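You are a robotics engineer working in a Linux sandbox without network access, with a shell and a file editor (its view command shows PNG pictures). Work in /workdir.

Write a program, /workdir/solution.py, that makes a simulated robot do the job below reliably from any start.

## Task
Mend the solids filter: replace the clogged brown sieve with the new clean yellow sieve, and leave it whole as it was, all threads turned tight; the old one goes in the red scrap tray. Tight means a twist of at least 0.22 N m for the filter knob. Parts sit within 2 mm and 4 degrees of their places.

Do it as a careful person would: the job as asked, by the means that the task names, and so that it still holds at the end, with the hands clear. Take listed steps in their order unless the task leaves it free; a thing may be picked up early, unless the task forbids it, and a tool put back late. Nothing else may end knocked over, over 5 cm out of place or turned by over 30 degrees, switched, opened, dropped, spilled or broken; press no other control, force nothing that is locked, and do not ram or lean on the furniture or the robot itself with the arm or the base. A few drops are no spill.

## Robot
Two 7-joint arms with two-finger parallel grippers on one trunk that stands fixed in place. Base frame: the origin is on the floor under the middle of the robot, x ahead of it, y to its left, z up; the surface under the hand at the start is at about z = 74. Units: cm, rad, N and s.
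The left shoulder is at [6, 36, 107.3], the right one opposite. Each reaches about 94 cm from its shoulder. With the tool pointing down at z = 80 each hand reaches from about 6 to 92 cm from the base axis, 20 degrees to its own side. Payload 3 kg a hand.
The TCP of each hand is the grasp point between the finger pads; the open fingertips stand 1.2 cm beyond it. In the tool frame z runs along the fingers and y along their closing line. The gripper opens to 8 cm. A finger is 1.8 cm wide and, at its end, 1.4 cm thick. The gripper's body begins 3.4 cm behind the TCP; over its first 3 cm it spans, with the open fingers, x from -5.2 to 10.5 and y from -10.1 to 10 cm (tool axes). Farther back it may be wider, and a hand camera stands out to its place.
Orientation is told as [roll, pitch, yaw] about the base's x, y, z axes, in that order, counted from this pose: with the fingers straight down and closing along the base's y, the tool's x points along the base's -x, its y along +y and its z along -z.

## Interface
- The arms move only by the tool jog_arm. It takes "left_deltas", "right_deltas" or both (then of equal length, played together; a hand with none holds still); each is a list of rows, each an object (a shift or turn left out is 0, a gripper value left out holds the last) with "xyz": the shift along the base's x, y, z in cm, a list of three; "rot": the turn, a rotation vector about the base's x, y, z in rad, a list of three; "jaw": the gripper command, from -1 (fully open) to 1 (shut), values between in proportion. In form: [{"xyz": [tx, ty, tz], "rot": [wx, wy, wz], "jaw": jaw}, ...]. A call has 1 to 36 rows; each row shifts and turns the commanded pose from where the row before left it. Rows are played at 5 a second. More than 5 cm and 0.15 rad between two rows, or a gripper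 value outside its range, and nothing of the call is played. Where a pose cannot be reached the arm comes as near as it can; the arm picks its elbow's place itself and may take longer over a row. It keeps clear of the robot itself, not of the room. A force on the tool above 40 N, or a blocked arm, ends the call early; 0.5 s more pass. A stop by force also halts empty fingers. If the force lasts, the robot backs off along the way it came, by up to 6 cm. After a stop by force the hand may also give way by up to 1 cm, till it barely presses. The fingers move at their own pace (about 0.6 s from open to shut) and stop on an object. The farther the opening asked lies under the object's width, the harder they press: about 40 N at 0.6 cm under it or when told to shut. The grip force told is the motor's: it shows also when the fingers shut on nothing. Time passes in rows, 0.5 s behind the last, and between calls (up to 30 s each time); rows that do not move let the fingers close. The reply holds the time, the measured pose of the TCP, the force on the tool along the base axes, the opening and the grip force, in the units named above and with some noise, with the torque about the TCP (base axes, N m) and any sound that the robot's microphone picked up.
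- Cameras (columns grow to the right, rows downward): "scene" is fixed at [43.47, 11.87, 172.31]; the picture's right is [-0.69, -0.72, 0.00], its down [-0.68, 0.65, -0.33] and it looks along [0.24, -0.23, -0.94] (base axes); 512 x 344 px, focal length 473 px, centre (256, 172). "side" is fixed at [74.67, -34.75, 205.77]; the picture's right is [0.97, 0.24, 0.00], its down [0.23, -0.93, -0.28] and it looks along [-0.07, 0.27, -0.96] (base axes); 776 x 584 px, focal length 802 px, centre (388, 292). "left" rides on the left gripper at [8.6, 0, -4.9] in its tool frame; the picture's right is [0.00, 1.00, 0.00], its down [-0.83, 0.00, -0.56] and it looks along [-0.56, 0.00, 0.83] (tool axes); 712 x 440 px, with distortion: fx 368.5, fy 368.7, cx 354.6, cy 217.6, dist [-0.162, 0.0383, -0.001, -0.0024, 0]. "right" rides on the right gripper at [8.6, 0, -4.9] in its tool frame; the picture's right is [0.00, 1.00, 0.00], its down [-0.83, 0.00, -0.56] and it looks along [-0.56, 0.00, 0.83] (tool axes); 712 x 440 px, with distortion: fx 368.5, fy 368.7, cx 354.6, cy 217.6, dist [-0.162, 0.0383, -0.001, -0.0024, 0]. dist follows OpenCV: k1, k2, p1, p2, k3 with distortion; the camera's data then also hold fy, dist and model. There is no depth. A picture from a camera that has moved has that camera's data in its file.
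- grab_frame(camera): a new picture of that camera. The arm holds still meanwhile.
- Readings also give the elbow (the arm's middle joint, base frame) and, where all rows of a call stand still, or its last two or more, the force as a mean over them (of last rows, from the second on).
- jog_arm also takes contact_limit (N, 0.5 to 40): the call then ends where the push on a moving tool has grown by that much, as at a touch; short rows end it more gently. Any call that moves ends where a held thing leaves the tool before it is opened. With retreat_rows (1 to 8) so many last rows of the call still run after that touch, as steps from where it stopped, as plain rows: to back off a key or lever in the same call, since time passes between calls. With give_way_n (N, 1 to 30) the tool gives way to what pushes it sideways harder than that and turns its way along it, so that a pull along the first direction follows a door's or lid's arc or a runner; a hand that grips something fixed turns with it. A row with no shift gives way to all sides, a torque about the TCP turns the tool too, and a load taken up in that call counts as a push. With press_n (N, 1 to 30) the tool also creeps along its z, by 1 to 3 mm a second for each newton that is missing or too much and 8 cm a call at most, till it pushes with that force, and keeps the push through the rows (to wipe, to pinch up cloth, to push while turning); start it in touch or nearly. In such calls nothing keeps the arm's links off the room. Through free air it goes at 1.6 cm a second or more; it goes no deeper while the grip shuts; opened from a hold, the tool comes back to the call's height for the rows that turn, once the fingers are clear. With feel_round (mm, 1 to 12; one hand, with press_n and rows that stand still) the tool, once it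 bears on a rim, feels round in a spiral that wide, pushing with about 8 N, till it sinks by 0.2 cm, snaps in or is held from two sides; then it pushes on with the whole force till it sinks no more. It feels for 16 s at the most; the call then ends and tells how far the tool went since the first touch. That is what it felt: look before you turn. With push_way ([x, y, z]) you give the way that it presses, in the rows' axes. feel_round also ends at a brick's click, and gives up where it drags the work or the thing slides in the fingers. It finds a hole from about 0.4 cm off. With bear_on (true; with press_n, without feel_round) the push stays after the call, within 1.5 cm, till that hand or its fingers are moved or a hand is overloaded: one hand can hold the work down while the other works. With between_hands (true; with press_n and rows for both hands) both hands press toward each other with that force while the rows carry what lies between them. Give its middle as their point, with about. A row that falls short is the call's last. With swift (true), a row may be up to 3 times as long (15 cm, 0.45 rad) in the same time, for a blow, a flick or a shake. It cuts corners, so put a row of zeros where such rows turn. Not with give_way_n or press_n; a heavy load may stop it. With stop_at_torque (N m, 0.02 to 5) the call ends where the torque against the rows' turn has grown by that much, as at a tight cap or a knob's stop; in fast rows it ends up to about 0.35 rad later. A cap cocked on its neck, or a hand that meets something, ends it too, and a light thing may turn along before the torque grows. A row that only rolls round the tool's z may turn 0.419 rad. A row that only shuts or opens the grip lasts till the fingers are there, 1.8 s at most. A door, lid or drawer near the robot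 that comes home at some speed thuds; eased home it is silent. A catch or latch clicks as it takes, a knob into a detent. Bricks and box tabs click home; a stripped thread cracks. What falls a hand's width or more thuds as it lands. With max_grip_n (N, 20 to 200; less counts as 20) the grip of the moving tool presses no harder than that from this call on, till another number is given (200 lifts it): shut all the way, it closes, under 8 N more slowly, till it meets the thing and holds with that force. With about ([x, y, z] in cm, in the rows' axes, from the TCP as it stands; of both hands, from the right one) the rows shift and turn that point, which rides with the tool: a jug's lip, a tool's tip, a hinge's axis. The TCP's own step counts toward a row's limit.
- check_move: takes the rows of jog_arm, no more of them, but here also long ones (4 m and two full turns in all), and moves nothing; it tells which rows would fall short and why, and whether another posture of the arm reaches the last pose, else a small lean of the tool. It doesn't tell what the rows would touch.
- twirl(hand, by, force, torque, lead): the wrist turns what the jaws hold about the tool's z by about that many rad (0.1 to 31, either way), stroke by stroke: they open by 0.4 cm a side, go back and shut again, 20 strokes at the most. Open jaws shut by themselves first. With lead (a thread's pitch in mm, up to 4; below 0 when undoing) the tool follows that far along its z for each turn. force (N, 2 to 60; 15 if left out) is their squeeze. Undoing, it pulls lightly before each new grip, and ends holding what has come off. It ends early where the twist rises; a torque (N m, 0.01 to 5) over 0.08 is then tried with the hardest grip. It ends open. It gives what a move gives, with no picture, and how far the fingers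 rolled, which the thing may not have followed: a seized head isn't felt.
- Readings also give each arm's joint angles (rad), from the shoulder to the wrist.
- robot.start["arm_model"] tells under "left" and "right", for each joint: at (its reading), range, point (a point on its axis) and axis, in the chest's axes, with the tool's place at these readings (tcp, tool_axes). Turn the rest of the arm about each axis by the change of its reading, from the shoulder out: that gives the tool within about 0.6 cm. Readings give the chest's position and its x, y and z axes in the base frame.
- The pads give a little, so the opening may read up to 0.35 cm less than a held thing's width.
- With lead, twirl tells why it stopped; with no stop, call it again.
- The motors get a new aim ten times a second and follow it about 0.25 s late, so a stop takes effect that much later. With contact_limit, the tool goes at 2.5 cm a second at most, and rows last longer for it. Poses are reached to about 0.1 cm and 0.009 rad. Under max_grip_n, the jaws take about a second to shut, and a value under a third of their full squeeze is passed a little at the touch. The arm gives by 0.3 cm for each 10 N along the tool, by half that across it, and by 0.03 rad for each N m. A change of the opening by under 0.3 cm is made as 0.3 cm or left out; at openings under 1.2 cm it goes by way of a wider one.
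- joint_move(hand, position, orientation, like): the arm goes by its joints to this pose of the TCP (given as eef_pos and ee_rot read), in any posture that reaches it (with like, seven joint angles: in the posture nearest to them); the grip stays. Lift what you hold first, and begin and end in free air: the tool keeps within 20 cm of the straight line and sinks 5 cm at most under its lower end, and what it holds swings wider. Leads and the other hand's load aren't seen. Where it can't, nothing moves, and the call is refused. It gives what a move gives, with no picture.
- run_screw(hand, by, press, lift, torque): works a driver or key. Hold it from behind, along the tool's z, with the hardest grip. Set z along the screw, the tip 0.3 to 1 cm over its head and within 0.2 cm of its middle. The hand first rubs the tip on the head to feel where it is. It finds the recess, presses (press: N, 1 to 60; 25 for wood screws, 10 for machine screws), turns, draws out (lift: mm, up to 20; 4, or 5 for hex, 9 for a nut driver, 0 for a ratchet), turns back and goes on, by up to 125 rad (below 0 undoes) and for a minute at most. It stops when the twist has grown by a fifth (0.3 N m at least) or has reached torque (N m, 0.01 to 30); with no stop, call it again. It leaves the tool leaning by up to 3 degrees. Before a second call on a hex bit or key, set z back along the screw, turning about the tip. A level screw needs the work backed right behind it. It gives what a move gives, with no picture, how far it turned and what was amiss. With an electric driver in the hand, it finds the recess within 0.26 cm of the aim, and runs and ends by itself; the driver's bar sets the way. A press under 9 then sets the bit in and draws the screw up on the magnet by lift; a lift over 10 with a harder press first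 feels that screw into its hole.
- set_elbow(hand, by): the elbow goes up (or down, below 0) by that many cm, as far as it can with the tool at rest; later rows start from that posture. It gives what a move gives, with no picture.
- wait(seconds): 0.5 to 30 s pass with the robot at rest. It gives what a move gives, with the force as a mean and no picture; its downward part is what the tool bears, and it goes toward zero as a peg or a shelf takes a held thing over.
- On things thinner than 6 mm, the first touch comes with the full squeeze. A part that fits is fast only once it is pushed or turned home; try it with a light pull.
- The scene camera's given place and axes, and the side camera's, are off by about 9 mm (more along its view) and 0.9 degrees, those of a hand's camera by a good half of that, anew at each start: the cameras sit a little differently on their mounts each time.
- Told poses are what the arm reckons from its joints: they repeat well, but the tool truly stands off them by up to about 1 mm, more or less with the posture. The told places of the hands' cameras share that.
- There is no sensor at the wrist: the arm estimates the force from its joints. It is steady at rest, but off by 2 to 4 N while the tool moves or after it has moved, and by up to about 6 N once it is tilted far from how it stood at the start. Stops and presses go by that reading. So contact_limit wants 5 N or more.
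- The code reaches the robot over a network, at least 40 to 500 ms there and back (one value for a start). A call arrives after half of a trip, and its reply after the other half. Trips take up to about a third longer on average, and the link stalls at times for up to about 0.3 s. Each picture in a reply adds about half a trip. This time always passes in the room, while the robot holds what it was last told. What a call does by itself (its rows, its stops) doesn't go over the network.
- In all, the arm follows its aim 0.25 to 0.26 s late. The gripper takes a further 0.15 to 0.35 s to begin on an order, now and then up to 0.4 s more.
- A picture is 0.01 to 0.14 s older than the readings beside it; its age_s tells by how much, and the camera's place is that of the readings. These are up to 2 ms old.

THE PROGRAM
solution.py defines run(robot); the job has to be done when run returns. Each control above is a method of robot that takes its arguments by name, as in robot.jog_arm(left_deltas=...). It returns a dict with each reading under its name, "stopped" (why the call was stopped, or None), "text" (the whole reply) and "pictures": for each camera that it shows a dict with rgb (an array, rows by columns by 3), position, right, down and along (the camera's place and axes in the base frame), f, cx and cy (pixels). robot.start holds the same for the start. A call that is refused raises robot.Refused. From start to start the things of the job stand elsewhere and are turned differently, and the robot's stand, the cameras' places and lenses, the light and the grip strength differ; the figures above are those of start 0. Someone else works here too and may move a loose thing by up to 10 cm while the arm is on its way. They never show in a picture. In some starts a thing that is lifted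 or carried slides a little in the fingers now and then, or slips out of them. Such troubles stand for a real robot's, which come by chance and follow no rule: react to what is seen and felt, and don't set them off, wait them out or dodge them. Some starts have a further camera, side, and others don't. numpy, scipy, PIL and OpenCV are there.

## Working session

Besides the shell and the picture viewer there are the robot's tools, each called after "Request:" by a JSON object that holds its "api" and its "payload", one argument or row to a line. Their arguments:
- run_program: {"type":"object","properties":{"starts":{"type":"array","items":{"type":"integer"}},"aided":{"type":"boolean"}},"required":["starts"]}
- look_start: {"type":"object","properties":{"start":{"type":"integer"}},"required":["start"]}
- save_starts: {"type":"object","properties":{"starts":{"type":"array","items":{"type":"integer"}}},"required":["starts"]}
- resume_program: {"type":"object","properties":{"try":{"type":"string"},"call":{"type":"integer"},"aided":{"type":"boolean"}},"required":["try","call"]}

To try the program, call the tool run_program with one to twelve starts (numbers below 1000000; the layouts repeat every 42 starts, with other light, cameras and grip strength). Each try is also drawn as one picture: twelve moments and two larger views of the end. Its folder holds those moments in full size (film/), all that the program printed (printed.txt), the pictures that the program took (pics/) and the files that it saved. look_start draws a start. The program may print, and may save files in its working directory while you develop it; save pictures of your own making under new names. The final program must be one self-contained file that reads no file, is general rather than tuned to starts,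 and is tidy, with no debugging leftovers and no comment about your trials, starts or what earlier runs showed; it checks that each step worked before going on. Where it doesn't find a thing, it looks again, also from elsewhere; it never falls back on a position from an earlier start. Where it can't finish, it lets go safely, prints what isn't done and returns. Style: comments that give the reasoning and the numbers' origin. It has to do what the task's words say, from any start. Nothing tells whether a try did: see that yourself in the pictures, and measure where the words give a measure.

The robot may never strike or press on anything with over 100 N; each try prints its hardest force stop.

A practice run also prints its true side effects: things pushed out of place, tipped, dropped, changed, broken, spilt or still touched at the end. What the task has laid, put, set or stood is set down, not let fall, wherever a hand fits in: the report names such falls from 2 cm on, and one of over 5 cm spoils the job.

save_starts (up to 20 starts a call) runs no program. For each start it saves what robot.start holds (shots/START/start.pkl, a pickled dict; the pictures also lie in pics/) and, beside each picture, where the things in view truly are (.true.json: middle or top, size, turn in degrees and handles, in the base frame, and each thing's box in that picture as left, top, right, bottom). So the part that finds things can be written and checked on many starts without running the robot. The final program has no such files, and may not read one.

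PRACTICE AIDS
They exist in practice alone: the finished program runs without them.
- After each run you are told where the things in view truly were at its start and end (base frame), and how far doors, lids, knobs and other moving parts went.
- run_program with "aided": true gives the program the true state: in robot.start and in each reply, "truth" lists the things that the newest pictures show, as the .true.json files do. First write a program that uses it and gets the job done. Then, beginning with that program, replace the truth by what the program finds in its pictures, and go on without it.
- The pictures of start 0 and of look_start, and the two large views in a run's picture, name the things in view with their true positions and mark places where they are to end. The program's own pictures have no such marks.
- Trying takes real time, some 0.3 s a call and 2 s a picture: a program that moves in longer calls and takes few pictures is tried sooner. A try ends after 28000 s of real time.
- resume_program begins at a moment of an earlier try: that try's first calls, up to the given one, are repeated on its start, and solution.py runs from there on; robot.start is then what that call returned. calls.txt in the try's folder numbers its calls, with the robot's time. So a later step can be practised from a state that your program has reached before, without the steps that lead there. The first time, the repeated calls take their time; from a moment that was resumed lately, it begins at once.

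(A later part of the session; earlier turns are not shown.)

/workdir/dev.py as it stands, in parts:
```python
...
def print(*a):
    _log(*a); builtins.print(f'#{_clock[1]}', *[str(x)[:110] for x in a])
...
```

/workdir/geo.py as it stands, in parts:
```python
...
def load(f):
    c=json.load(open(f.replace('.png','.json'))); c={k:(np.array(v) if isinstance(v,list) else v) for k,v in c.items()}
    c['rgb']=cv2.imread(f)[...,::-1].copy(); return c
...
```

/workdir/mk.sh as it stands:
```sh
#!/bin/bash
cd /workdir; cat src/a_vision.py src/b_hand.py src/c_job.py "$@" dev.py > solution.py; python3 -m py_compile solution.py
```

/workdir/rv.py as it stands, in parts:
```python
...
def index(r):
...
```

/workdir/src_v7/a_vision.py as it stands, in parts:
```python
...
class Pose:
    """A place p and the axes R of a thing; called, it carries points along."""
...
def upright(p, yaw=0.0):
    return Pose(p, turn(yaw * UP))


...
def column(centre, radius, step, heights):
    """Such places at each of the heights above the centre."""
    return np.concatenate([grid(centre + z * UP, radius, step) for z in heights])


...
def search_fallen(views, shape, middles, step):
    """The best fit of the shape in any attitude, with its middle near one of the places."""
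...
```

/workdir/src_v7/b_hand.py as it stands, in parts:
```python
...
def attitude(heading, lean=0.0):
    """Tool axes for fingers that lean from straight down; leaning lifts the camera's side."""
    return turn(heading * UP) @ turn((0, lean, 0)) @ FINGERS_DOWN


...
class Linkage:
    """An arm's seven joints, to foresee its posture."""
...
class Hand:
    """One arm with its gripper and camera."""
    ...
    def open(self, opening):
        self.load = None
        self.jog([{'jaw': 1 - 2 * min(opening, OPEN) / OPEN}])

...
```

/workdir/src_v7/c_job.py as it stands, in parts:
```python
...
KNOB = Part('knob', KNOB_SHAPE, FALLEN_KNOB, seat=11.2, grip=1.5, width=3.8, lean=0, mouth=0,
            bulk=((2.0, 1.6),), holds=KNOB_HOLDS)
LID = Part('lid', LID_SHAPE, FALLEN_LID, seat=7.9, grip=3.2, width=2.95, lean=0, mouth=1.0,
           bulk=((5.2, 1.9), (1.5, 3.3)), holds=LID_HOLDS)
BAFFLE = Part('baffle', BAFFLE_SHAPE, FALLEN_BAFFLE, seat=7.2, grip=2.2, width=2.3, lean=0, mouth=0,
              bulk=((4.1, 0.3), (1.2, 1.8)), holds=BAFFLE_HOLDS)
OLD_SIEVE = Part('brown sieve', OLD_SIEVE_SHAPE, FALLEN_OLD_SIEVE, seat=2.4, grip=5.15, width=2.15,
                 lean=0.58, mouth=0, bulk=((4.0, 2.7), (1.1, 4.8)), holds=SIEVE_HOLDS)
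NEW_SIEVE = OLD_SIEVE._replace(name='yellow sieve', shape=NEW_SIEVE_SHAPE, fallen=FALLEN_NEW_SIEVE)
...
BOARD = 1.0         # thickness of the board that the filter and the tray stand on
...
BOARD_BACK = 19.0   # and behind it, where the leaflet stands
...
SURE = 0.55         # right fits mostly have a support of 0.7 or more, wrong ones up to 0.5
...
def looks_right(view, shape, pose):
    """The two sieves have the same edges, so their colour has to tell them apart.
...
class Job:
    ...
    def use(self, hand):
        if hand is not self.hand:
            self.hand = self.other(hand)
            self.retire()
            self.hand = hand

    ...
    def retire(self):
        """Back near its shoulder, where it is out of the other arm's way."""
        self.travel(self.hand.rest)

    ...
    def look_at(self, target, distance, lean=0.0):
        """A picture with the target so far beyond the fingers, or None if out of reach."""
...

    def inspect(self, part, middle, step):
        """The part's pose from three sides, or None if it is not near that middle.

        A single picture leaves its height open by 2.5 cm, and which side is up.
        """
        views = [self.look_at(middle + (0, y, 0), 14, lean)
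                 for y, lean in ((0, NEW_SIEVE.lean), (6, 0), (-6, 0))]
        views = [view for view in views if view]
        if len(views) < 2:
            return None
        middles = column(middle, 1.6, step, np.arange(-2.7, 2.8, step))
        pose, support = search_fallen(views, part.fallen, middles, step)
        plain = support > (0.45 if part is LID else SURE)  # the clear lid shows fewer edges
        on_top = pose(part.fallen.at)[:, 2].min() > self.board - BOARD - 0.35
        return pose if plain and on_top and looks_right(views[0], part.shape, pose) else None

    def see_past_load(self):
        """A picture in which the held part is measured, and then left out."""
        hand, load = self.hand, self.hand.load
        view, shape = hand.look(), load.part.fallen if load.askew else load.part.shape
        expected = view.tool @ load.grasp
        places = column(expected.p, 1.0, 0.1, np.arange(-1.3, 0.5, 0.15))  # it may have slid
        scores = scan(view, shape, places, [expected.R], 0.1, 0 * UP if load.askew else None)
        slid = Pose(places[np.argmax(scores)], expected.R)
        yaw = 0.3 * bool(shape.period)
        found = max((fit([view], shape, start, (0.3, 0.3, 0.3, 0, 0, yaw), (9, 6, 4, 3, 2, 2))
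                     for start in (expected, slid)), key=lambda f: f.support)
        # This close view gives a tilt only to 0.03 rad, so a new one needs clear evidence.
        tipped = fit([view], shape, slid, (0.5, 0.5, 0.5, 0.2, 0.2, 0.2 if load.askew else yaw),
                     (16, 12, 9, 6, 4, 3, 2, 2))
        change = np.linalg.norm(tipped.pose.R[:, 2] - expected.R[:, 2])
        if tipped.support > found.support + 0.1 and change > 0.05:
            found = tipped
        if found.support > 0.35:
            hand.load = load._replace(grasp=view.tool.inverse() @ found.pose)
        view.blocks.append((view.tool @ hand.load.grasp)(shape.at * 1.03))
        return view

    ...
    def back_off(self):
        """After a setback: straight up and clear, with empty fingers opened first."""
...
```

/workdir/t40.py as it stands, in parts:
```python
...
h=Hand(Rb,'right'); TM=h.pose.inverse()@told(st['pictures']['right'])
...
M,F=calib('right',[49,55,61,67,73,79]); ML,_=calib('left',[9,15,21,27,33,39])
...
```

View /workdir/runs/040_start1057/film.png

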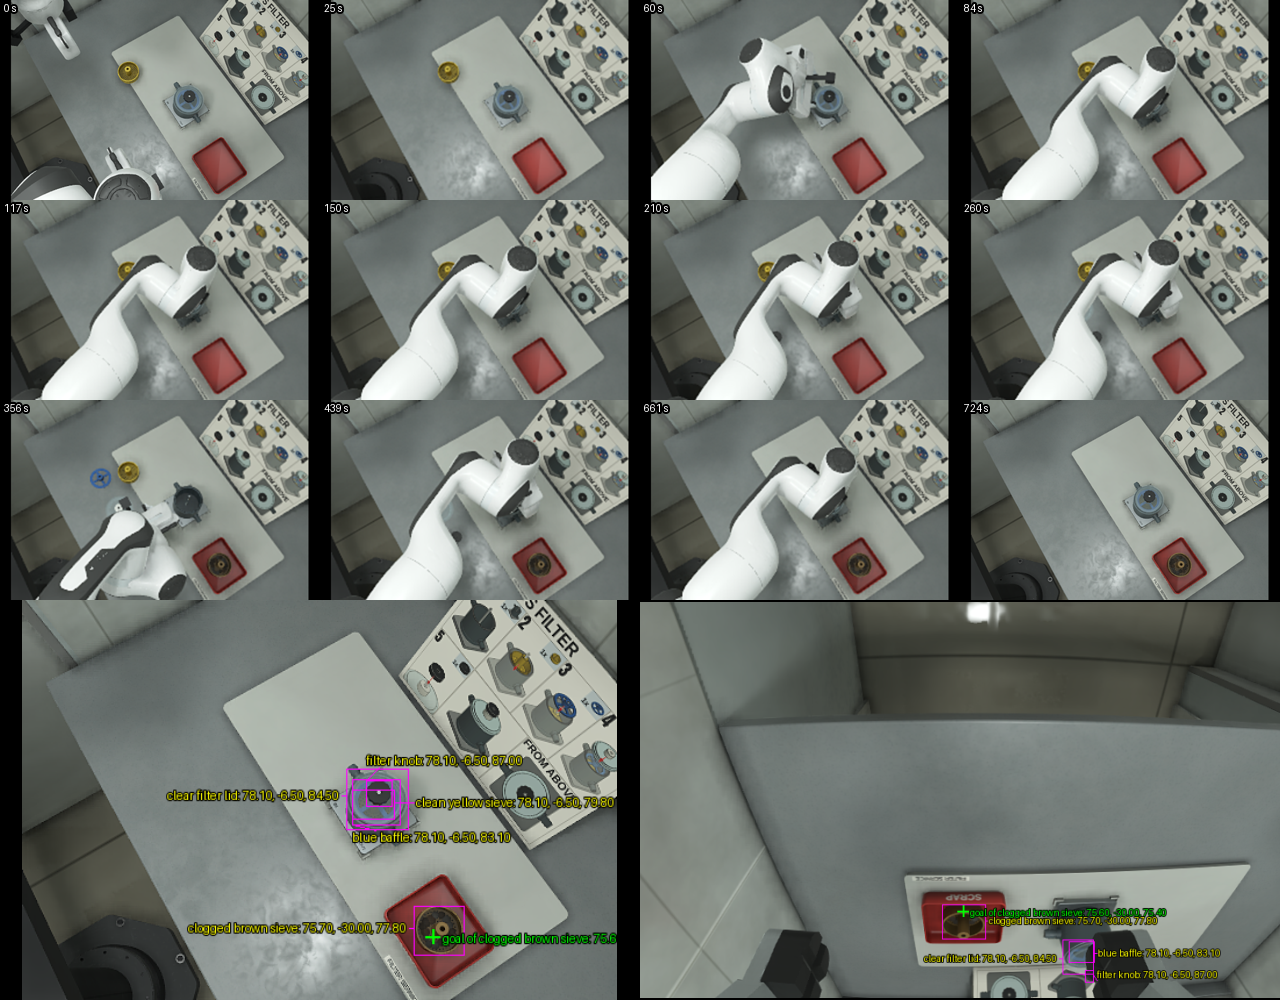

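```bash
cd /workdir && python3 - <<'E'
p='src/c_job.py'; s=open(p).read()
old=s[s.index("    def inspect(self, part, middle, step):"):s.index("    def see_past_load(self):")]
new='''    def views_of(self, place):
        """Close pictures of a place from two or three sides, or none if it is out of reach.

        What an arm reaches depends on where it comes from, so each also tries from its rest.
        """
        for fresh_hand in [None] + self.able_hands:
            if fresh_hand:
                self.use(fresh_hand)
                self.retire()
            views = [self.look_at(place + (0, y, 0), 14, lean)
                     for y, lean in ((0, NEW_SIEVE.lean), (6, 0), (-6, 0))]
            views = [view for view in views if view]
            if len(views) >= 2:
                return views
        return []

    def inspect(self, part, middle, step):
        """The part's pose from several sides, or None if it is not near that middle.

        A single picture leaves its height open by 2.5 cm, and which side is up.
        """
        views = self.views_of(middle)
        if not views:
            return None
        middles = column(middle, 1.6, step, np.arange(-2.7, 2.8, step))
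        pose, support = search_fallen(views, part.fallen, middles, step)
        plain = support > (0.45 if part is LID else SURE)  # the clear lid shows fewer edges
        # It is neither under the table nor on the leaflet, which has pictures of the parts.
        x, _, z = (pose(part.fallen.at) - self.filter.p).T
        real = z.min() > -BOARD - 0.35 and x.mean() < BOARD_BACK
        return pose if plain and real and looks_right(views[0], part.shape, pose) else None

'''
s=s.replace(old,new); open(p,'w').write(s)
E
diff src/c_job.py src_v7/c_job.py | head -70; ./mk.sh
```

```text
413,428d412
<     def views_of(self, place):
<         """Close pictures of a place from two or three sides, or none if it is out of reach.
< 
<         What an arm reaches depends on where it comes from, so each also tries from its rest.
<         """
<         for fresh_hand in [None] + self.able_hands:
<             if fresh_hand:
<                 self.use(fresh_hand)
<                 self.retire()
<             views = [self.look_at(place + (0, y, 0), 14, lean)
<                      for y, lean in ((0, NEW_SIEVE.lean), (6, 0), (-6, 0))]
<             views = [view for view in views if view]
<             if len(views) >= 2:
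<                 return views
<         return []
< 
430c414
<         """The part's pose from several sides, or None if it is not near that middle.
---
>         """The part's pose from three sides, or None if it is not near that middle.
434,435c418,421
<         views = self.views_of(middle)
<         if not views:
---
>         views = [self.look_at(middle + (0, y, 0), 14, lean)
>                  for y, lean in ((0, NEW_SIEVE.lean), (6, 0), (-6, 0))]
>         views = [view for view in views if view]
>         if len(views) < 2:
440,443c426,427
<         # It is neither under the table nor on the leaflet, which has pictures of the parts.
<         x, _, z = (pose(part.fallen.at) - self.filter.p).T
<         real = z.min() > -BOARD - 0.35 and x.mean() < BOARD_BACK
<         return pose if plain and real and looks_right(views[0], part.shape, pose) else None
---
>         on_top = pose(part.fallen.at)[:, 2].min() > self.board - BOARD - 0.35
>         return pose if plain and on_top and looks_right(views[0], part.shape, pose) else None
```

Request:
{"api": "run_program", "payload": {
  "starts": [1050,1057]
}}

```text
start 1050: the program ran to its end; ended at 800 s after 428 calls; force stops 0; side effects: none; picture: runs/041_start1050/film.png
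truly, at the start (base frame, cm): clean yellow sieve middle [58.2, 18.1, 77.4], turned -152.0 degrees; blue baffle middle [68.1, -1.5, 83.1], turned -90.0 degrees; clear filter lid middle [68.1, -1.5, 84.5], turned -90.0 degrees; filter knob middle [68.1, -1.5, 87.0], turned -90.0 degrees; clogged brown sieve middle [68.1, -1.5, 79.8], turned -90.0 degrees; filter scrap top [65.6, -25.0, 75.4], turned -90.0 degrees; red scrap tray middle [65.6, -25.0, 76.5], turned -90.0 degrees; solids filter bowl middle [68.1, -1.5, 81.2], turned -90.0 degrees; work board middle [71.1, -1.5, 74.8], turned -90.0 degrees
truly, at the end (base frame, cm): clean yellow sieve middle [68.1, -1.5, 79.8], turned 168.0 degrees; blue baffle middle [68.1, -1.5, 83.1], turned -92.0 degrees; clear filter lid middle [68.1, -1.5, 84.5], turned -92.0 degrees; filter knob middle [68.1, -1.5, 87.0], turned -45.0 degrees; clogged brown sieve middle [65.6, -25.0, 77.8], turned -117.0 degrees; filter scrap top [65.6, -25.0, 75.4], turned -90.0 degrees
#428 The filter is mended.
#428 real s 1012 sim s 799.6 elbow (np.float64(42.2), 'left', 329)

start 1057: the program ran to its end; ended at 742 s after 402 calls; force stops 0; side effects: none; picture: runs/041_start1057/film.png
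truly, at the start (base frame, cm): clean yellow sieve middle [66.8, 15.9, 77.4], turned 82.0 degrees; blue baffle middle [78.1, -6.5, 83.1], turned -90.0 degrees; clear filter lid middle [78.1, -6.5, 84.5], turned -90.0 degrees; filter knob middle [78.1, -6.5, 87.0], turned -90.0 degrees; clogged brown sieve middle [78.1, -6.5, 79.8], turned -90.0 degrees; filter scrap top [75.6, -30.0, 75.4], turned -90.0 degrees; red scrap tray middle [75.6, -30.0, 76.5], turned -90.0 degrees; solids filter bowl middle [78.1, -6.5, 81.2], turned -90.0 degrees
truly, at the end (base frame, cm): clean yellow sieve middle [78.1, -6.5, 79.8], turned 62.0 degrees; blue baffle middle [78.2, -6.5, 83.1], turned -91.0 degrees; clear filter lid middle [78.1, -6.5, 84.5], turned -91.0 degrees; filter knob middle [78.1, -6.5, 87.0], turned 3.0 degrees; clogged brown sieve middle [75.6, -30.0, 77.8], turned -107.0 degrees; filter scrap top [75.6, -30.0, 75.4], turned -90.0 degrees
#402 The filter is mended.
#402 real s 944 sim s 742.1 elbow (np.float64(47.1), 'left', 187)
```

Request:
{"api": "save_starts", "payload": {
  "starts": [1050]
}}

```text
shots/1050: start.pkl, pics/000_scene.true.json, pics/000_right.true.json, pics/000_left.true.json, pics/000_side.true.json
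```

```bash
cd /workdir && cat > t43.py <<'E'
from t40 import *
st=pickle.load(open('shots/1050/start.pkl','rb'))
L=lambda v: np.asarray(v).tolist()
model={n:{k:L(v) for k,v in st['arm_model'][n].items() if k in('at','axis','range','point','tcp','tool_axes')} for n in('left','right')}
class Rb: start=st
told_axes={n:L(Hand(Rb,n).told_axes) for n in('left','right')}
mounts={'left':(L(ML.p),L(ML.R)),'right':(L(M.p),L(M.R))}
open('src/d_res.py','w').write(f'''

# ======== practice only: carry on after the slip ========
def _hand_init(h, robot, name):
    h.robot, h.name, h.reading = robot, name, robot.start
    h.arm = Linkage({model}[name], {L(st['chest position'])})
    h.shoulder = h.arm.points[0]; h.side = np.sign(h.shoulder[1])
    h.rest = Pose(h.shoulder * (1, 0.85, 1) + (25, 0, 3), attitude(0))
    h.load = None; h.calibrated = True; h.knocks = 0
    p, R = {mounts}[name]; h.mount = Pose(p, np.array(R)); h.told_axes = np.array({told_axes}[name])
Hand.__init__ = _hand_init
def _survey(j):
    j.filter = Pose({L(F.p)}, np.array({L(F.R)})); j.hand = j.hands[1]
    j.stack = [OLD_SIEVE, BAFFLE, LID]; j.part = KNOB; j.opened = True
    j.places = {{'yellow sieve': Pose((58.2, 18.1, j.board)), 'scrap tray': upright((65.6, -25, j.board))}}
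    j.back_off()
Job.survey = _survey
''')
E
python3 t43.py && ./mk.sh src/d_res.py; python3 - <<'E'
for r in ('040','041'):
    L=[l.split() for l in open(f'/workdir/runs/{r}_start1057/calls.txt')]
    t=[float(l[1]) for l in L]
    print(r,' '.join(f"{l[0]}:{l[3][0]}{t[i]-t[i-1]:.1f}" for i,l in enumerate(L) if 50<i<125 or i>372))
E
```

```text
calib right [68.001 -1.569 74.981] 0.8017045454545455
calib left [68.078 -1.577 74.939] 0.82212086659065
040 52:j0.9 53:j3.5 54:j0.9 55:w1.1 56:g0.2 57:j1.9 58:j0.9 59:j1.8 60:j1.5 61:j0.9 62:j1.7 63:j3.3 64:j1.2 65:j3.3 66:j0.8 67:j1.8 68:j3.3 69:j1.0 70:j3.3 71:j0.8 72:j1.8 73:j3.3 74:j1.5 75:j3.4 76:j0.8 77:j1.8 78:j3.5 79:j1.0 80:j3.4 81:j0.8 82:j1.8 83:j3.2 84:j1.7 85:j3.4 86:j0.9 87:j1.7 88:j3.3 89:j1.2 90:j3.3 91:j0.9 92:j1.5 93:j3.3 94:j1.6 95:j3.3 96:j0.9 97:j1.1 98:j1.6 99:j3.2 100:j1.1 101:j3.3 102:j0.8 103:j1.8 104:j3.3 105:j1.5 106:j1.4 107:j1.5 108:c0.3 109:j5.8 110:j1.1 111:w1.1 112:g0.2 113:j1.7 114:w1.2 115:g0.2 116:j1.2 117:j1.4 118:j1.6 119:j1.3 120:j1.1 121:c0.1 122:j1.4 123:j2.6 124:j1.4 125:w1.2 374:c0.7 375:j0.9 376:w1.1 377:g0.1 378:j2.1 379:j0.8 380:j1.7 381:t65.7 382:j0.9 383:t64.6 384:j0.9 385:j1.1 386:t37.9 387:j0.9 388:t12.7 389:j1.2 390:c0.2 391:j1.1 392:w1.1 393:g0.2 394:j1.6 395:j4.0 396:j1.0
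041 52:j0.8 53:j3.4 54:j0.9 55:w1.1 56:g0.2 57:j2.1 58:j0.8 59:j1.9 60:j1.5 61:j0.8 62:j1.3 63:j3.3 64:j1.3 65:j3.2 66:j0.9 67:j1.9 68:j3.5 69:j1.0 70:j3.3 71:j0.9 72:j1.0 73:j1.8 74:j3.3 75:j1.2 76:j3.3 77:j0.8 78:j1.8 79:j3.3 80:j1.0 81:j3.3 82:j0.9 83:j1.7 84:j3.4 85:j1.2 86:j3.3 87:j0.9 88:j1.9 89:j3.3 90:j1.3 91:j3.2 92:j0.9 93:j1.1 94:j2.0 95:j3.3 96:j1.2 97:j3.3 98:j0.8 99:j2.6 100:j4.0 101:j1.3 102:j3.2 103:j0.9 104:j1.7 105:j3.3 106:j1.3 107:j3.2 108:j1.0 109:j1.1 110:j1.0 111:j1.3 112:j3.2 113:j1.5 114:j1.4 115:j1.5 116:c0.3 117:j5.9 118:j0.9 119:w1.1 120:g0.2 121:j1.8 122:w1.2 123:g0.1 124:j1.2 125:j1.7 374:j1.3 375:c0.1 376:j1.4 377:w1.2 378:g0.1 379:c0.9 380:j0.9 381:w1.1 382:g0.2 383:j2.1 384:j1.0 385:j1.7 386:t65.6 387:j0.8 388:t64.9 389:j0.9 390:t43.7 391:j0.9 392:t12.2 393:j1.1 394:c0.1 395:j0.9 396:j2.5 397:j1.4 398:w1.1 399:g0.2 400:j1.8 401:j4.0 402:j0.8
```

Request:
{"api": "resume_program", "payload": {
  "try": "040_start1050",
  "call": 129
}}

```text
start 1050: the program ran to its end; ended at 1111 s after 424 calls; force stops 0; side effects: none; picture: runs/043_start1050/film.png
truly, at the start (base frame, cm): clean yellow sieve middle [58.2, 18.1, 77.4], turned -152.0 degrees; blue baffle middle [68.1, -1.5, 83.1], turned -90.0 degrees; clear filter lid middle [68.1, -1.5, 84.5], turned -90.0 degrees; filter knob middle [68.1, -1.5, 87.0], turned -90.0 degrees; clogged brown sieve middle [68.1, -1.5, 79.8], turned -90.0 degrees; filter scrap top [65.6, -25.0, 75.4], turned -90.0 degrees; red scrap tray middle [65.6, -25.0, 76.5], turned -90.0 degrees; solids filter bowl middle [68.1, -1.5, 81.2], turned -90.0 degrees; work board middle [71.1, -1.5, 74.8], turned -90.0 degrees
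truly, at the end (base frame, cm): clean yellow sieve middle [68.1, -1.5, 79.8], turned -176.0 degrees; blue baffle middle [68.1, -1.5, 83.1], turned -78.0 degrees; clear filter lid middle [68.1, -1.5, 84.5], turned -91.0 degrees; filter knob middle [68.1, -1.5, 87.0], turned 103.0 degrees; clogged brown sieve middle [65.7, -25.0, 77.8], turned -116.0 degrees; filter scrap top [65.6, -25.0, 75.4], turned -90.0 degrees
#424 The filter is mended.
#424 real s 1250 sim s 1111.3 elbow (np.float64(42.3), 'left', 223)
```

```bash
cd /workdir && head -75 runs/043_start1050/log.txt | cut -c1-190; grep -n -i "baffle" runs/043_start1050/log.txt | cut -c1-200
```

```text
   0.0 #0    > survey
   0.0 #0     > back_off
   0.0 #0    > find_again
   0.0 #0     > locate_fallen knob
 204.6 #2      swing_to <[35.97  6.32 94.28] y3.133 t2.242> -> True | at [35.94, 6.31, 94.26] [0.0, 0.901, 3.135] F[1.4, -0.7, 1.8] T[-0.06, 0.28, 0.22] w4.44
 207.5 #5      search_fallen [view5] knob 5889x[49.5  6.2 75.8] 0.30 -> <[61.74  5.21 75.78] y0.015 t1.767> s0.68 
 230.0 #8       swing_to <[55.48  8.25 94.28] y2.731 t2.562> -> True | at [55.51, 8.27, 94.24] [0.002, 0.581, 2.731] F[-0.4, -1.2, 2.6] T[-0.04, 0.05, 0.28] w7.99
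 237.9 #14      swing_to <[62.52 11.19 94.28] y0.000 t3.142> -> True | at [62.47, 11.22, 94.23] [-0.002, 0.004, 0.001] F[-0.8, -1.0, 0.4] T[0.03, -0.18, 0.01] w7.99
 243.7 #20      swing_to <[62.52 -0.81 94.28] y0.000 t3.142> -> True | at [62.56, -0.82, 94.28] [0.005, -0.005, 0.004] F[-0.4, 1.5, 1.1] T[-0.19, -0.12, 0.15] w7.99
 246.1 #23      search_fallen [view11,view17,view23] knob 1634x[62.5  5.2 75.6] 0.30 -> <[61.21  5.45 74.82] y-2.607 t0.637> s0.39 
 246.1 #23     inspect knob [62.52  5.19 75.62] 0.30 -> None 
 246.1 #23     search_fallen [view5] knob 5791x[49.3  6.2 77.4] 0.30 -> <[58.62  4.66 77.66] y1.991 t0.500> s0.76 
 279.2 #26      swing_to <[58.44 11.01 94.28] y0.000 t3.142> -> True | at [58.4, 11.0, 94.31] [0.0, 0.0, 0.002] F[0.4, 0.2, 1.5] T[-0.14, 0.0, 0.0] w7.99
 284.7 #32      swing_to <[58.44 -0.99 94.28] y0.000 t3.142> -> True | at [58.44, -1.03, 94.26] [0.003, 0.0, 0.002] F[-0.6, 0.5, 0.3] T[-0.1, -0.03, 0.03] w7.99
 286.9 #35      search_fallen [view29,view35] knob 1634x[58.5  5.  78.4] 0.30 -> <[60.73  4.62 75.3 ] y2.067 t0.405> s0.69 
 286.9 #35     inspect knob [58.44  5.01 78.36] 0.30 -> <[60.73  4.62 75.3 ] y2.067 t0.405> 
 286.9 #35    > take_anyhow knob <[60.73  4.62 75.3 ] y2.067 t0.405>
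 299.8 #37     swing_to <[59.43  5.82 94.28] y-0.945 t2.736> -> True | at [59.44, 5.83, 94.25] [-0.082, -0.394, -0.538] F[-0.4, -2.1, 1.7] T[0.01, -0.05, 0.28] w7.99
 304.1 #39     feel [-0. -0. -6.] 0.50 8 -> False | at [59.51, 5.81, 79.45] [-0.086, -0.399, -0.532] F[-0.1, 0.3, 2.3] T[-0.18, 0.11, 0.1] w5.35
 306.2 #41      line_up <[59.43  5.82 79.44] y-0.945 t2.736> 0.07 -> None | at [59.45, 5.81, 79.44] [-0.086, -0.399, -0.532] F[0.3, -0.8, 1.8] T[-0.08, 0.1, 0.18] w5.35
 309.0 #42      feel [ 0.87 -0.8  -2.75] 0.30 7 -> False | at [60.33, 5.0, 76.71] [-0.082, -0.398, -0.532] F[-2.3, 0.6, 4.6] T[-0.01, -0.13, 0.26] w5.35
 310.8 #43      shut -> None | at [60.32, 4.94, 76.67] [-0.08, -0.398, -0.534] F[-1.8, -0.5, 2.8] T[-0.08, -0.06, 0.26] w3.84
 310.8 #43     close_on knob <[60.73  4.62 75.3 ] y2.067 t0.405> <[60.3   5.02 76.68] y-0.945 t2.736> [[0,0,1.50],3.80,0] -> None 
 313.5 #44     feel [0. 0. 3.] 0.30 12 -> False | at [60.35, 4.99, 79.67] [-0.08, -0.398, -0.534] F[-0.4, -0.5, 1.0] T[-0.12, -0.03, 0.13] w3.84
 317.4 #46     swing_to <[60.31  4.96 99.98] y0.000 t3.142> -> True | at [60.28, 4.92, 100.0] [0.0, 0.0, -0.004] F[-1.0, 0.0, 0.6] T[0.0, -0.13, 0.1] w3.84
 317.4 #46   > park
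 321.7 #51    see_past_load -> view51 grasp [ 0.212 -0.035  1.566] part <[46.34  7.44 93.42] y2.632 t0.096> up [ 0.012 -0.095] s[0.25, 0.22, 0.41]
 321.7 #51    is_bare view51 [46.5   7.43 73.98] 3.00 -> True 
 325.1 #54    see_past_load -> view54 grasp [ 0.185 -0.041  1.589] part <[46.58  7.5  76.  ] y2.635 t0.092> up [ 0.005 -0.092] s[0.37, 0.16, 0.43]
 328.3 #56     feel [-0.   -0.   -1.52] 0.40 7 -> False | at [46.67, 7.55, 76.12] [0.002, -0.015, -0.005] F[-1.9, -0.7, 1.1] T[0.08, -0.19, 0.14] w3.84
 331.1 #57     feel [-0.   -0.   -0.83] 0.12 5 -> False | at [46.65, 7.51, 75.27] [0.002, -0.015, -0.005] F[-1.5, 0.2, 1.6] T[-0.22, -0.24, 0.06] w3.65
 333.6 #59    stand_down [46.5   7.43 73.98] [[-1.  0.  0.] [ 0.  1.  0.] [ 0.  0. -1.]] -> True 
 333.6 #59   > find_again
 333.6 #59    > locate_fallen knob
 338.8 #62     swing_to <[33.03  6.89 94.28] y-3.101 t2.242> -> True | at [32.98, 6.85, 94.25] [-0.003, 0.897, -3.101] F[0.0, -1.2, 0.7] T[-0.08, 0.13, 0.39] w5.25
 341.7 #65     search_fallen [view65] knob 5889x[46.5  7.4 75.8] 0.30 -> <[46.49  7.63 75.84] y-0.065 t3.138> s0.85 
 365.2 #68      swing_to <[49.94 14.49 94.28] y1.104 t2.562> -> True | at [49.94, 14.49, 94.26] [0.0, 0.579, 1.108] F[0.0, -0.6, 1.5] T[0.06, -0.21, 0.02] w7.99
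 372.1 #74      swing_to <[46.49 13.64 94.28] y0.000 t3.142> -> True | at [46.5, 13.64, 94.25] [0.002, -0.002, -0.003] F[-0.8, 0.7, 0.5] T[-0.12, -0.06, 0.2] w7.99
 378.1 #80      swing_to <[46.49  1.64 94.28] y0.000 t3.142> -> True | at [46.5, 1.61, 94.3] [0.0, 0.0, -0.002] F[-0.6, 1.8, 0.4] T[-0.27, -0.14, 0.05] w7.99
 380.6 #83      search_fallen [view71,view77,view83] knob 1634x[46.5  7.7 75. ] 0.30 -> <[46.48  7.4  75.46] y0.028 t3.113> s0.65 
 380.6 #83     inspect knob [46.49  7.64 75.04] 0.30 -> <[46.48  7.4  75.46] y0.028 t3.113> 
 380.6 #83    > take_anyhow knob <[46.48  7.4  75.46] y0.028 t3.113>
 399.7 #85     swing_to <[47.51  7.75 94.28] y0.328 t2.771> -> True | at [47.53, 7.75, 94.22] [0.0, 0.372, 0.325] F[-0.3, 1.1, 0.6] T[-0.36, -0.26, 0.15] w7.99
 404.2 #87     feel [-0. -0. -6.] 0.50 8 -> False | at [47.49, 7.71, 78.31] [0.002, 0.369, 0.328] F[-2.0, 0.9, 1.4] T[-0.25, -0.41, 0.21] w5.4
 405.3 #88      line_up <[47.51  7.75 78.25] y0.328 t2.771> 0.07 -> None | at [47.48, 7.76, 78.3] [0.002, 0.369, 0.328] F[-1.8, 0.7, 0.4] T[-0.23, -0.27, 0.08] w5.4
 408.3 #89      feel [-1.04 -0.35 -2.83] 0.30 7 -> False | at [46.49, 7.45, 75.41] [0.0, 0.369, 0.328] F[-0.9, -0.5, 3.1] T[-0.15, -0.33, 0.09] w5.4
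 409.8 #90      shut -> None | at [46.5, 7.44, 75.41] [0.0, 0.368, 0.326] F[-0.3, -0.1, 1.6] T[-0.11, -0.31, 0.11] w3.91
 409.8 #90     close_on knob <[46.48  7.4  75.46] y0.028 t3.113> <[46.48  7.4  75.46] y0.328 t2.771> [[0,0,0],3.80,3.54] -> None 
 412.6 #91     feel [0. 0. 3.] 0.30 12 -> False | at [46.55, 7.44, 78.49] [-0.002, 0.368, 0.326] F[-1.4, 1.1, -0.4] T[-0.34, -0.22, 0.02] w3.91
 416.0 #93     swing_to <[46.46  7.43 99.87] y0.000 t3.142> -> True | at [46.46, 7.38, 99.93] [0.005, 0.0, 0.003] F[-0.8, 0.2, 0.8] T[0.0, -0.16, 0.13] w3.91
 416.0 #93   > hand_over
 421.8 #96    swing_to <[ 46.03   0.05 100.  ] y-2.515 t1.470> -> True | at [46.01, 0.03, 100.06] [1.676, 0.241, 0.406] F[1.1, 4.4, -3.6] T[0.17, 0.09, 0.27] w3.91
 423.1 #98    see_past_load -> view98 grasp [-0.009 -0.087 -0.123] part <[46.04 -0.05 99.86] y3.141 t1.572> up [0.001 1.   ] s[0.6, 0.6, 0.56]
 426.9 #99    swing_to <[46.06 13.45 99.85] y1.306 t1.570> -> True | at [46.08, 13.44, 99.89] [1.578, 1.307, -3.137] F[0.2, -2.3, -1.0] T[-0.12, -0.04, 0.03] w7.99
 428.7 #100   POSTURE left [0.201, 0.129, 0.093, 2.522, 1.826, 1.426, 0.735] [17.8, 32.81, 137.6] [46.0, 4.42, 99.82]
 429.6 #101    line_up <[46.05  4.45 99.86] y1.306 t1.570> 0.07 -> None | at [46.0, 4.45, 99.84] [1.574, 1.307, -3.138] F[1.5, -1.6, 0.5] T[0.08, 0.17, -0.25] w6.2
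 432.4 #102     POSTURE left [0.237, 0.15, 0.131, 2.487, 1.887, 1.381, 0.733] [18.21, 31.91, 137.3] [46.06, 1.46, 99.84]
 432.4 #102    feel [-0. -3.  0.] 0.30 7 -> False | at [46.06, 1.46, 99.84] [1.574, 1.307, -3.138] F[0.7, -2.3, -0.7] T[-0.14, 0.12, -0.2] w6.2
 434.4 #103    shut -> None | at [46.0, 1.44, 99.88] [1.574, 1.307, -3.138] F[-0.2, -2.4, -0.4] T[-0.08, 0.12, -0.24] w3.92
 434.4 #103   close_on knob <[46.04 -0.05 99.86] y3.141 t1.572> <[46.04  1.45 99.86] y1.306 t1.570> [[0,0,1.50],3.80,0] -> None 
 441.3 #106   swing_to <[ 31.   -30.61 110.3 ] y0.000 t3.142> -> True | at [30.99, -30.65, 110.27] [0.004, 0.002, -0.002] F[-1.9, 0.7, 0.8] T[-0.15, -0.23, -0.02] w5.31
 444.9 #107   swing_to <[46.    0.   99.98] y0.000 t3.142> -> True | at [45.99, -0.03, 99.98] [0.002, -0.002, 0.002] F[-1.0, -1.1, -2.1] T[0.02, -0.17, -0.32] w3.86
 444.9 #107  > park
 447.7 #111   see_past_load -> view111 grasp [ 0.19  -0.058  1.576] part <[46.3   1.42 93.4 ] y1.302 t0.004> up [ 0.002 -0.004] s[0.66, 0.65, 0.5]
 447.7 #111   is_bare view111 [46.5   1.43 73.98] 3.00 -> True 
 451.1 #114   see_past_load -> view114 grasp [ 0.236 -0.056  1.543] part <[46.46  1.42 75.97] y1.311 t0.001> up [-0.     0.001] s[0.62, 0.62, 0.58]
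 454.2 #116    feel [-0.   -0.   -1.58] 0.40 7 -> False | at [46.82, 1.48, 75.97] [-0.003, 0.0, 0.003] F[-0.4, -1.1, -1.3] T[0.07, -0.1, 0.0] w3.86
 456.2 #117    feel [-0.   -0.   -0.84] 0.12 5 -> True | at [46.81, 1.48, 75.65] [-0.003, 0.0, 0.003] F[-0.6, -1.1, -1.5] T[0.19, -0.2, 0.15] w3.86
 458.5 #119   stand_down [46.5   1.43 73.98] [[-1.  0.  0.] [ 0.  1.  0.] [ 0.  0. -1.]] -> True 
 458.5 #119  > find_again
 458.5 #119   > locate_fallen knob
 458.5 #119    > retire
 462.8 #121     swing_to <[ 31.    30.59 110.3 ] y0.000 t3.142> -> True | at [30.96, 30.62, 110.3] [0.0, 0.0, 0.002] F[-0.9, -3.0, 0.1] T[0.4, -0.21, -0.12] w5.26
 467.8 #124    swing_to <[33.59  5.34 94.28] y2.848 t2.242> -> True | at [33.63, 5.24, 94.31] [0.0, 0.9, 2.846] F[-0.2, -1.5, 1.2] T[-0.06, 0.18, 0.33] w5.31
 470.4 #127    search_fallen [view127] knob 5889x[46.5  1.4 75.8] 0.30 -> <[46.4   1.77 74.62] y-2.113 t0.048> s0.92 
118: 566.1 #178  > take_off_rod baffle
122: 573.4 #184    search view184 baffle [68.04 -1.64 82.18] 0.30 0.30 -> <[68.06 -1.63 82.13] y0.007 t0.000> s0.85 
123: 573.4 #184   seated view184 baffle -> <[68.06 -1.63 82.13] y0.007 t0.000> 
127: 583.2 #190   close_on baffle <[68.04 -1.64 82.18] y0.007 t0.000> <[68.04 -1.64 84.38] y0.000 t3.142> -> None 
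252: 755.3 #306  > take_loose baffle
253: 755.3 #306   > locate baffle 0
255: 760.6 #311     search view311 baffle [46.54 -7.64 73.98] 12.80 0.40 -> <[46.51 -7.66 74.03] y0.005 t0.000> s0.98 
256: 760.6 #311    find_in view311 baffle [46.54 -7.64 73.98] 12.80 -> <[46.52 -7.66 73.99] y0.005 t0.000> 
257: 764.7 #315    search view315 baffle [46.52 -7.66 73.98] 1.50 0.40 -> <[46.52 -7.65 74.03] y0.004 t0.000> s0.82 
258: 764.7 #315   find_in view315 baffle [46.52 -7.66 73.99] 1.50 -> <[46.54 -7.64 74.01] y0.004 t0.000> 
262: 771.1 #318   close_on baffle <[46.54 -7.64 74.01] y0.004 t0.000> <[46.54 -7.64 76.21] y0.000 t3.142> -> None 
277: 806.6 #342    search view342 baffle [68.05 -1.57 82.18] 0.30 0.30 -> <[68.02 -1.55 82.16] y0.004 t0.000> s0.85 
278: 806.6 #342   seated view342 baffle -> <[68.02 -1.55 82.16] y0.004 t0.000> 
```

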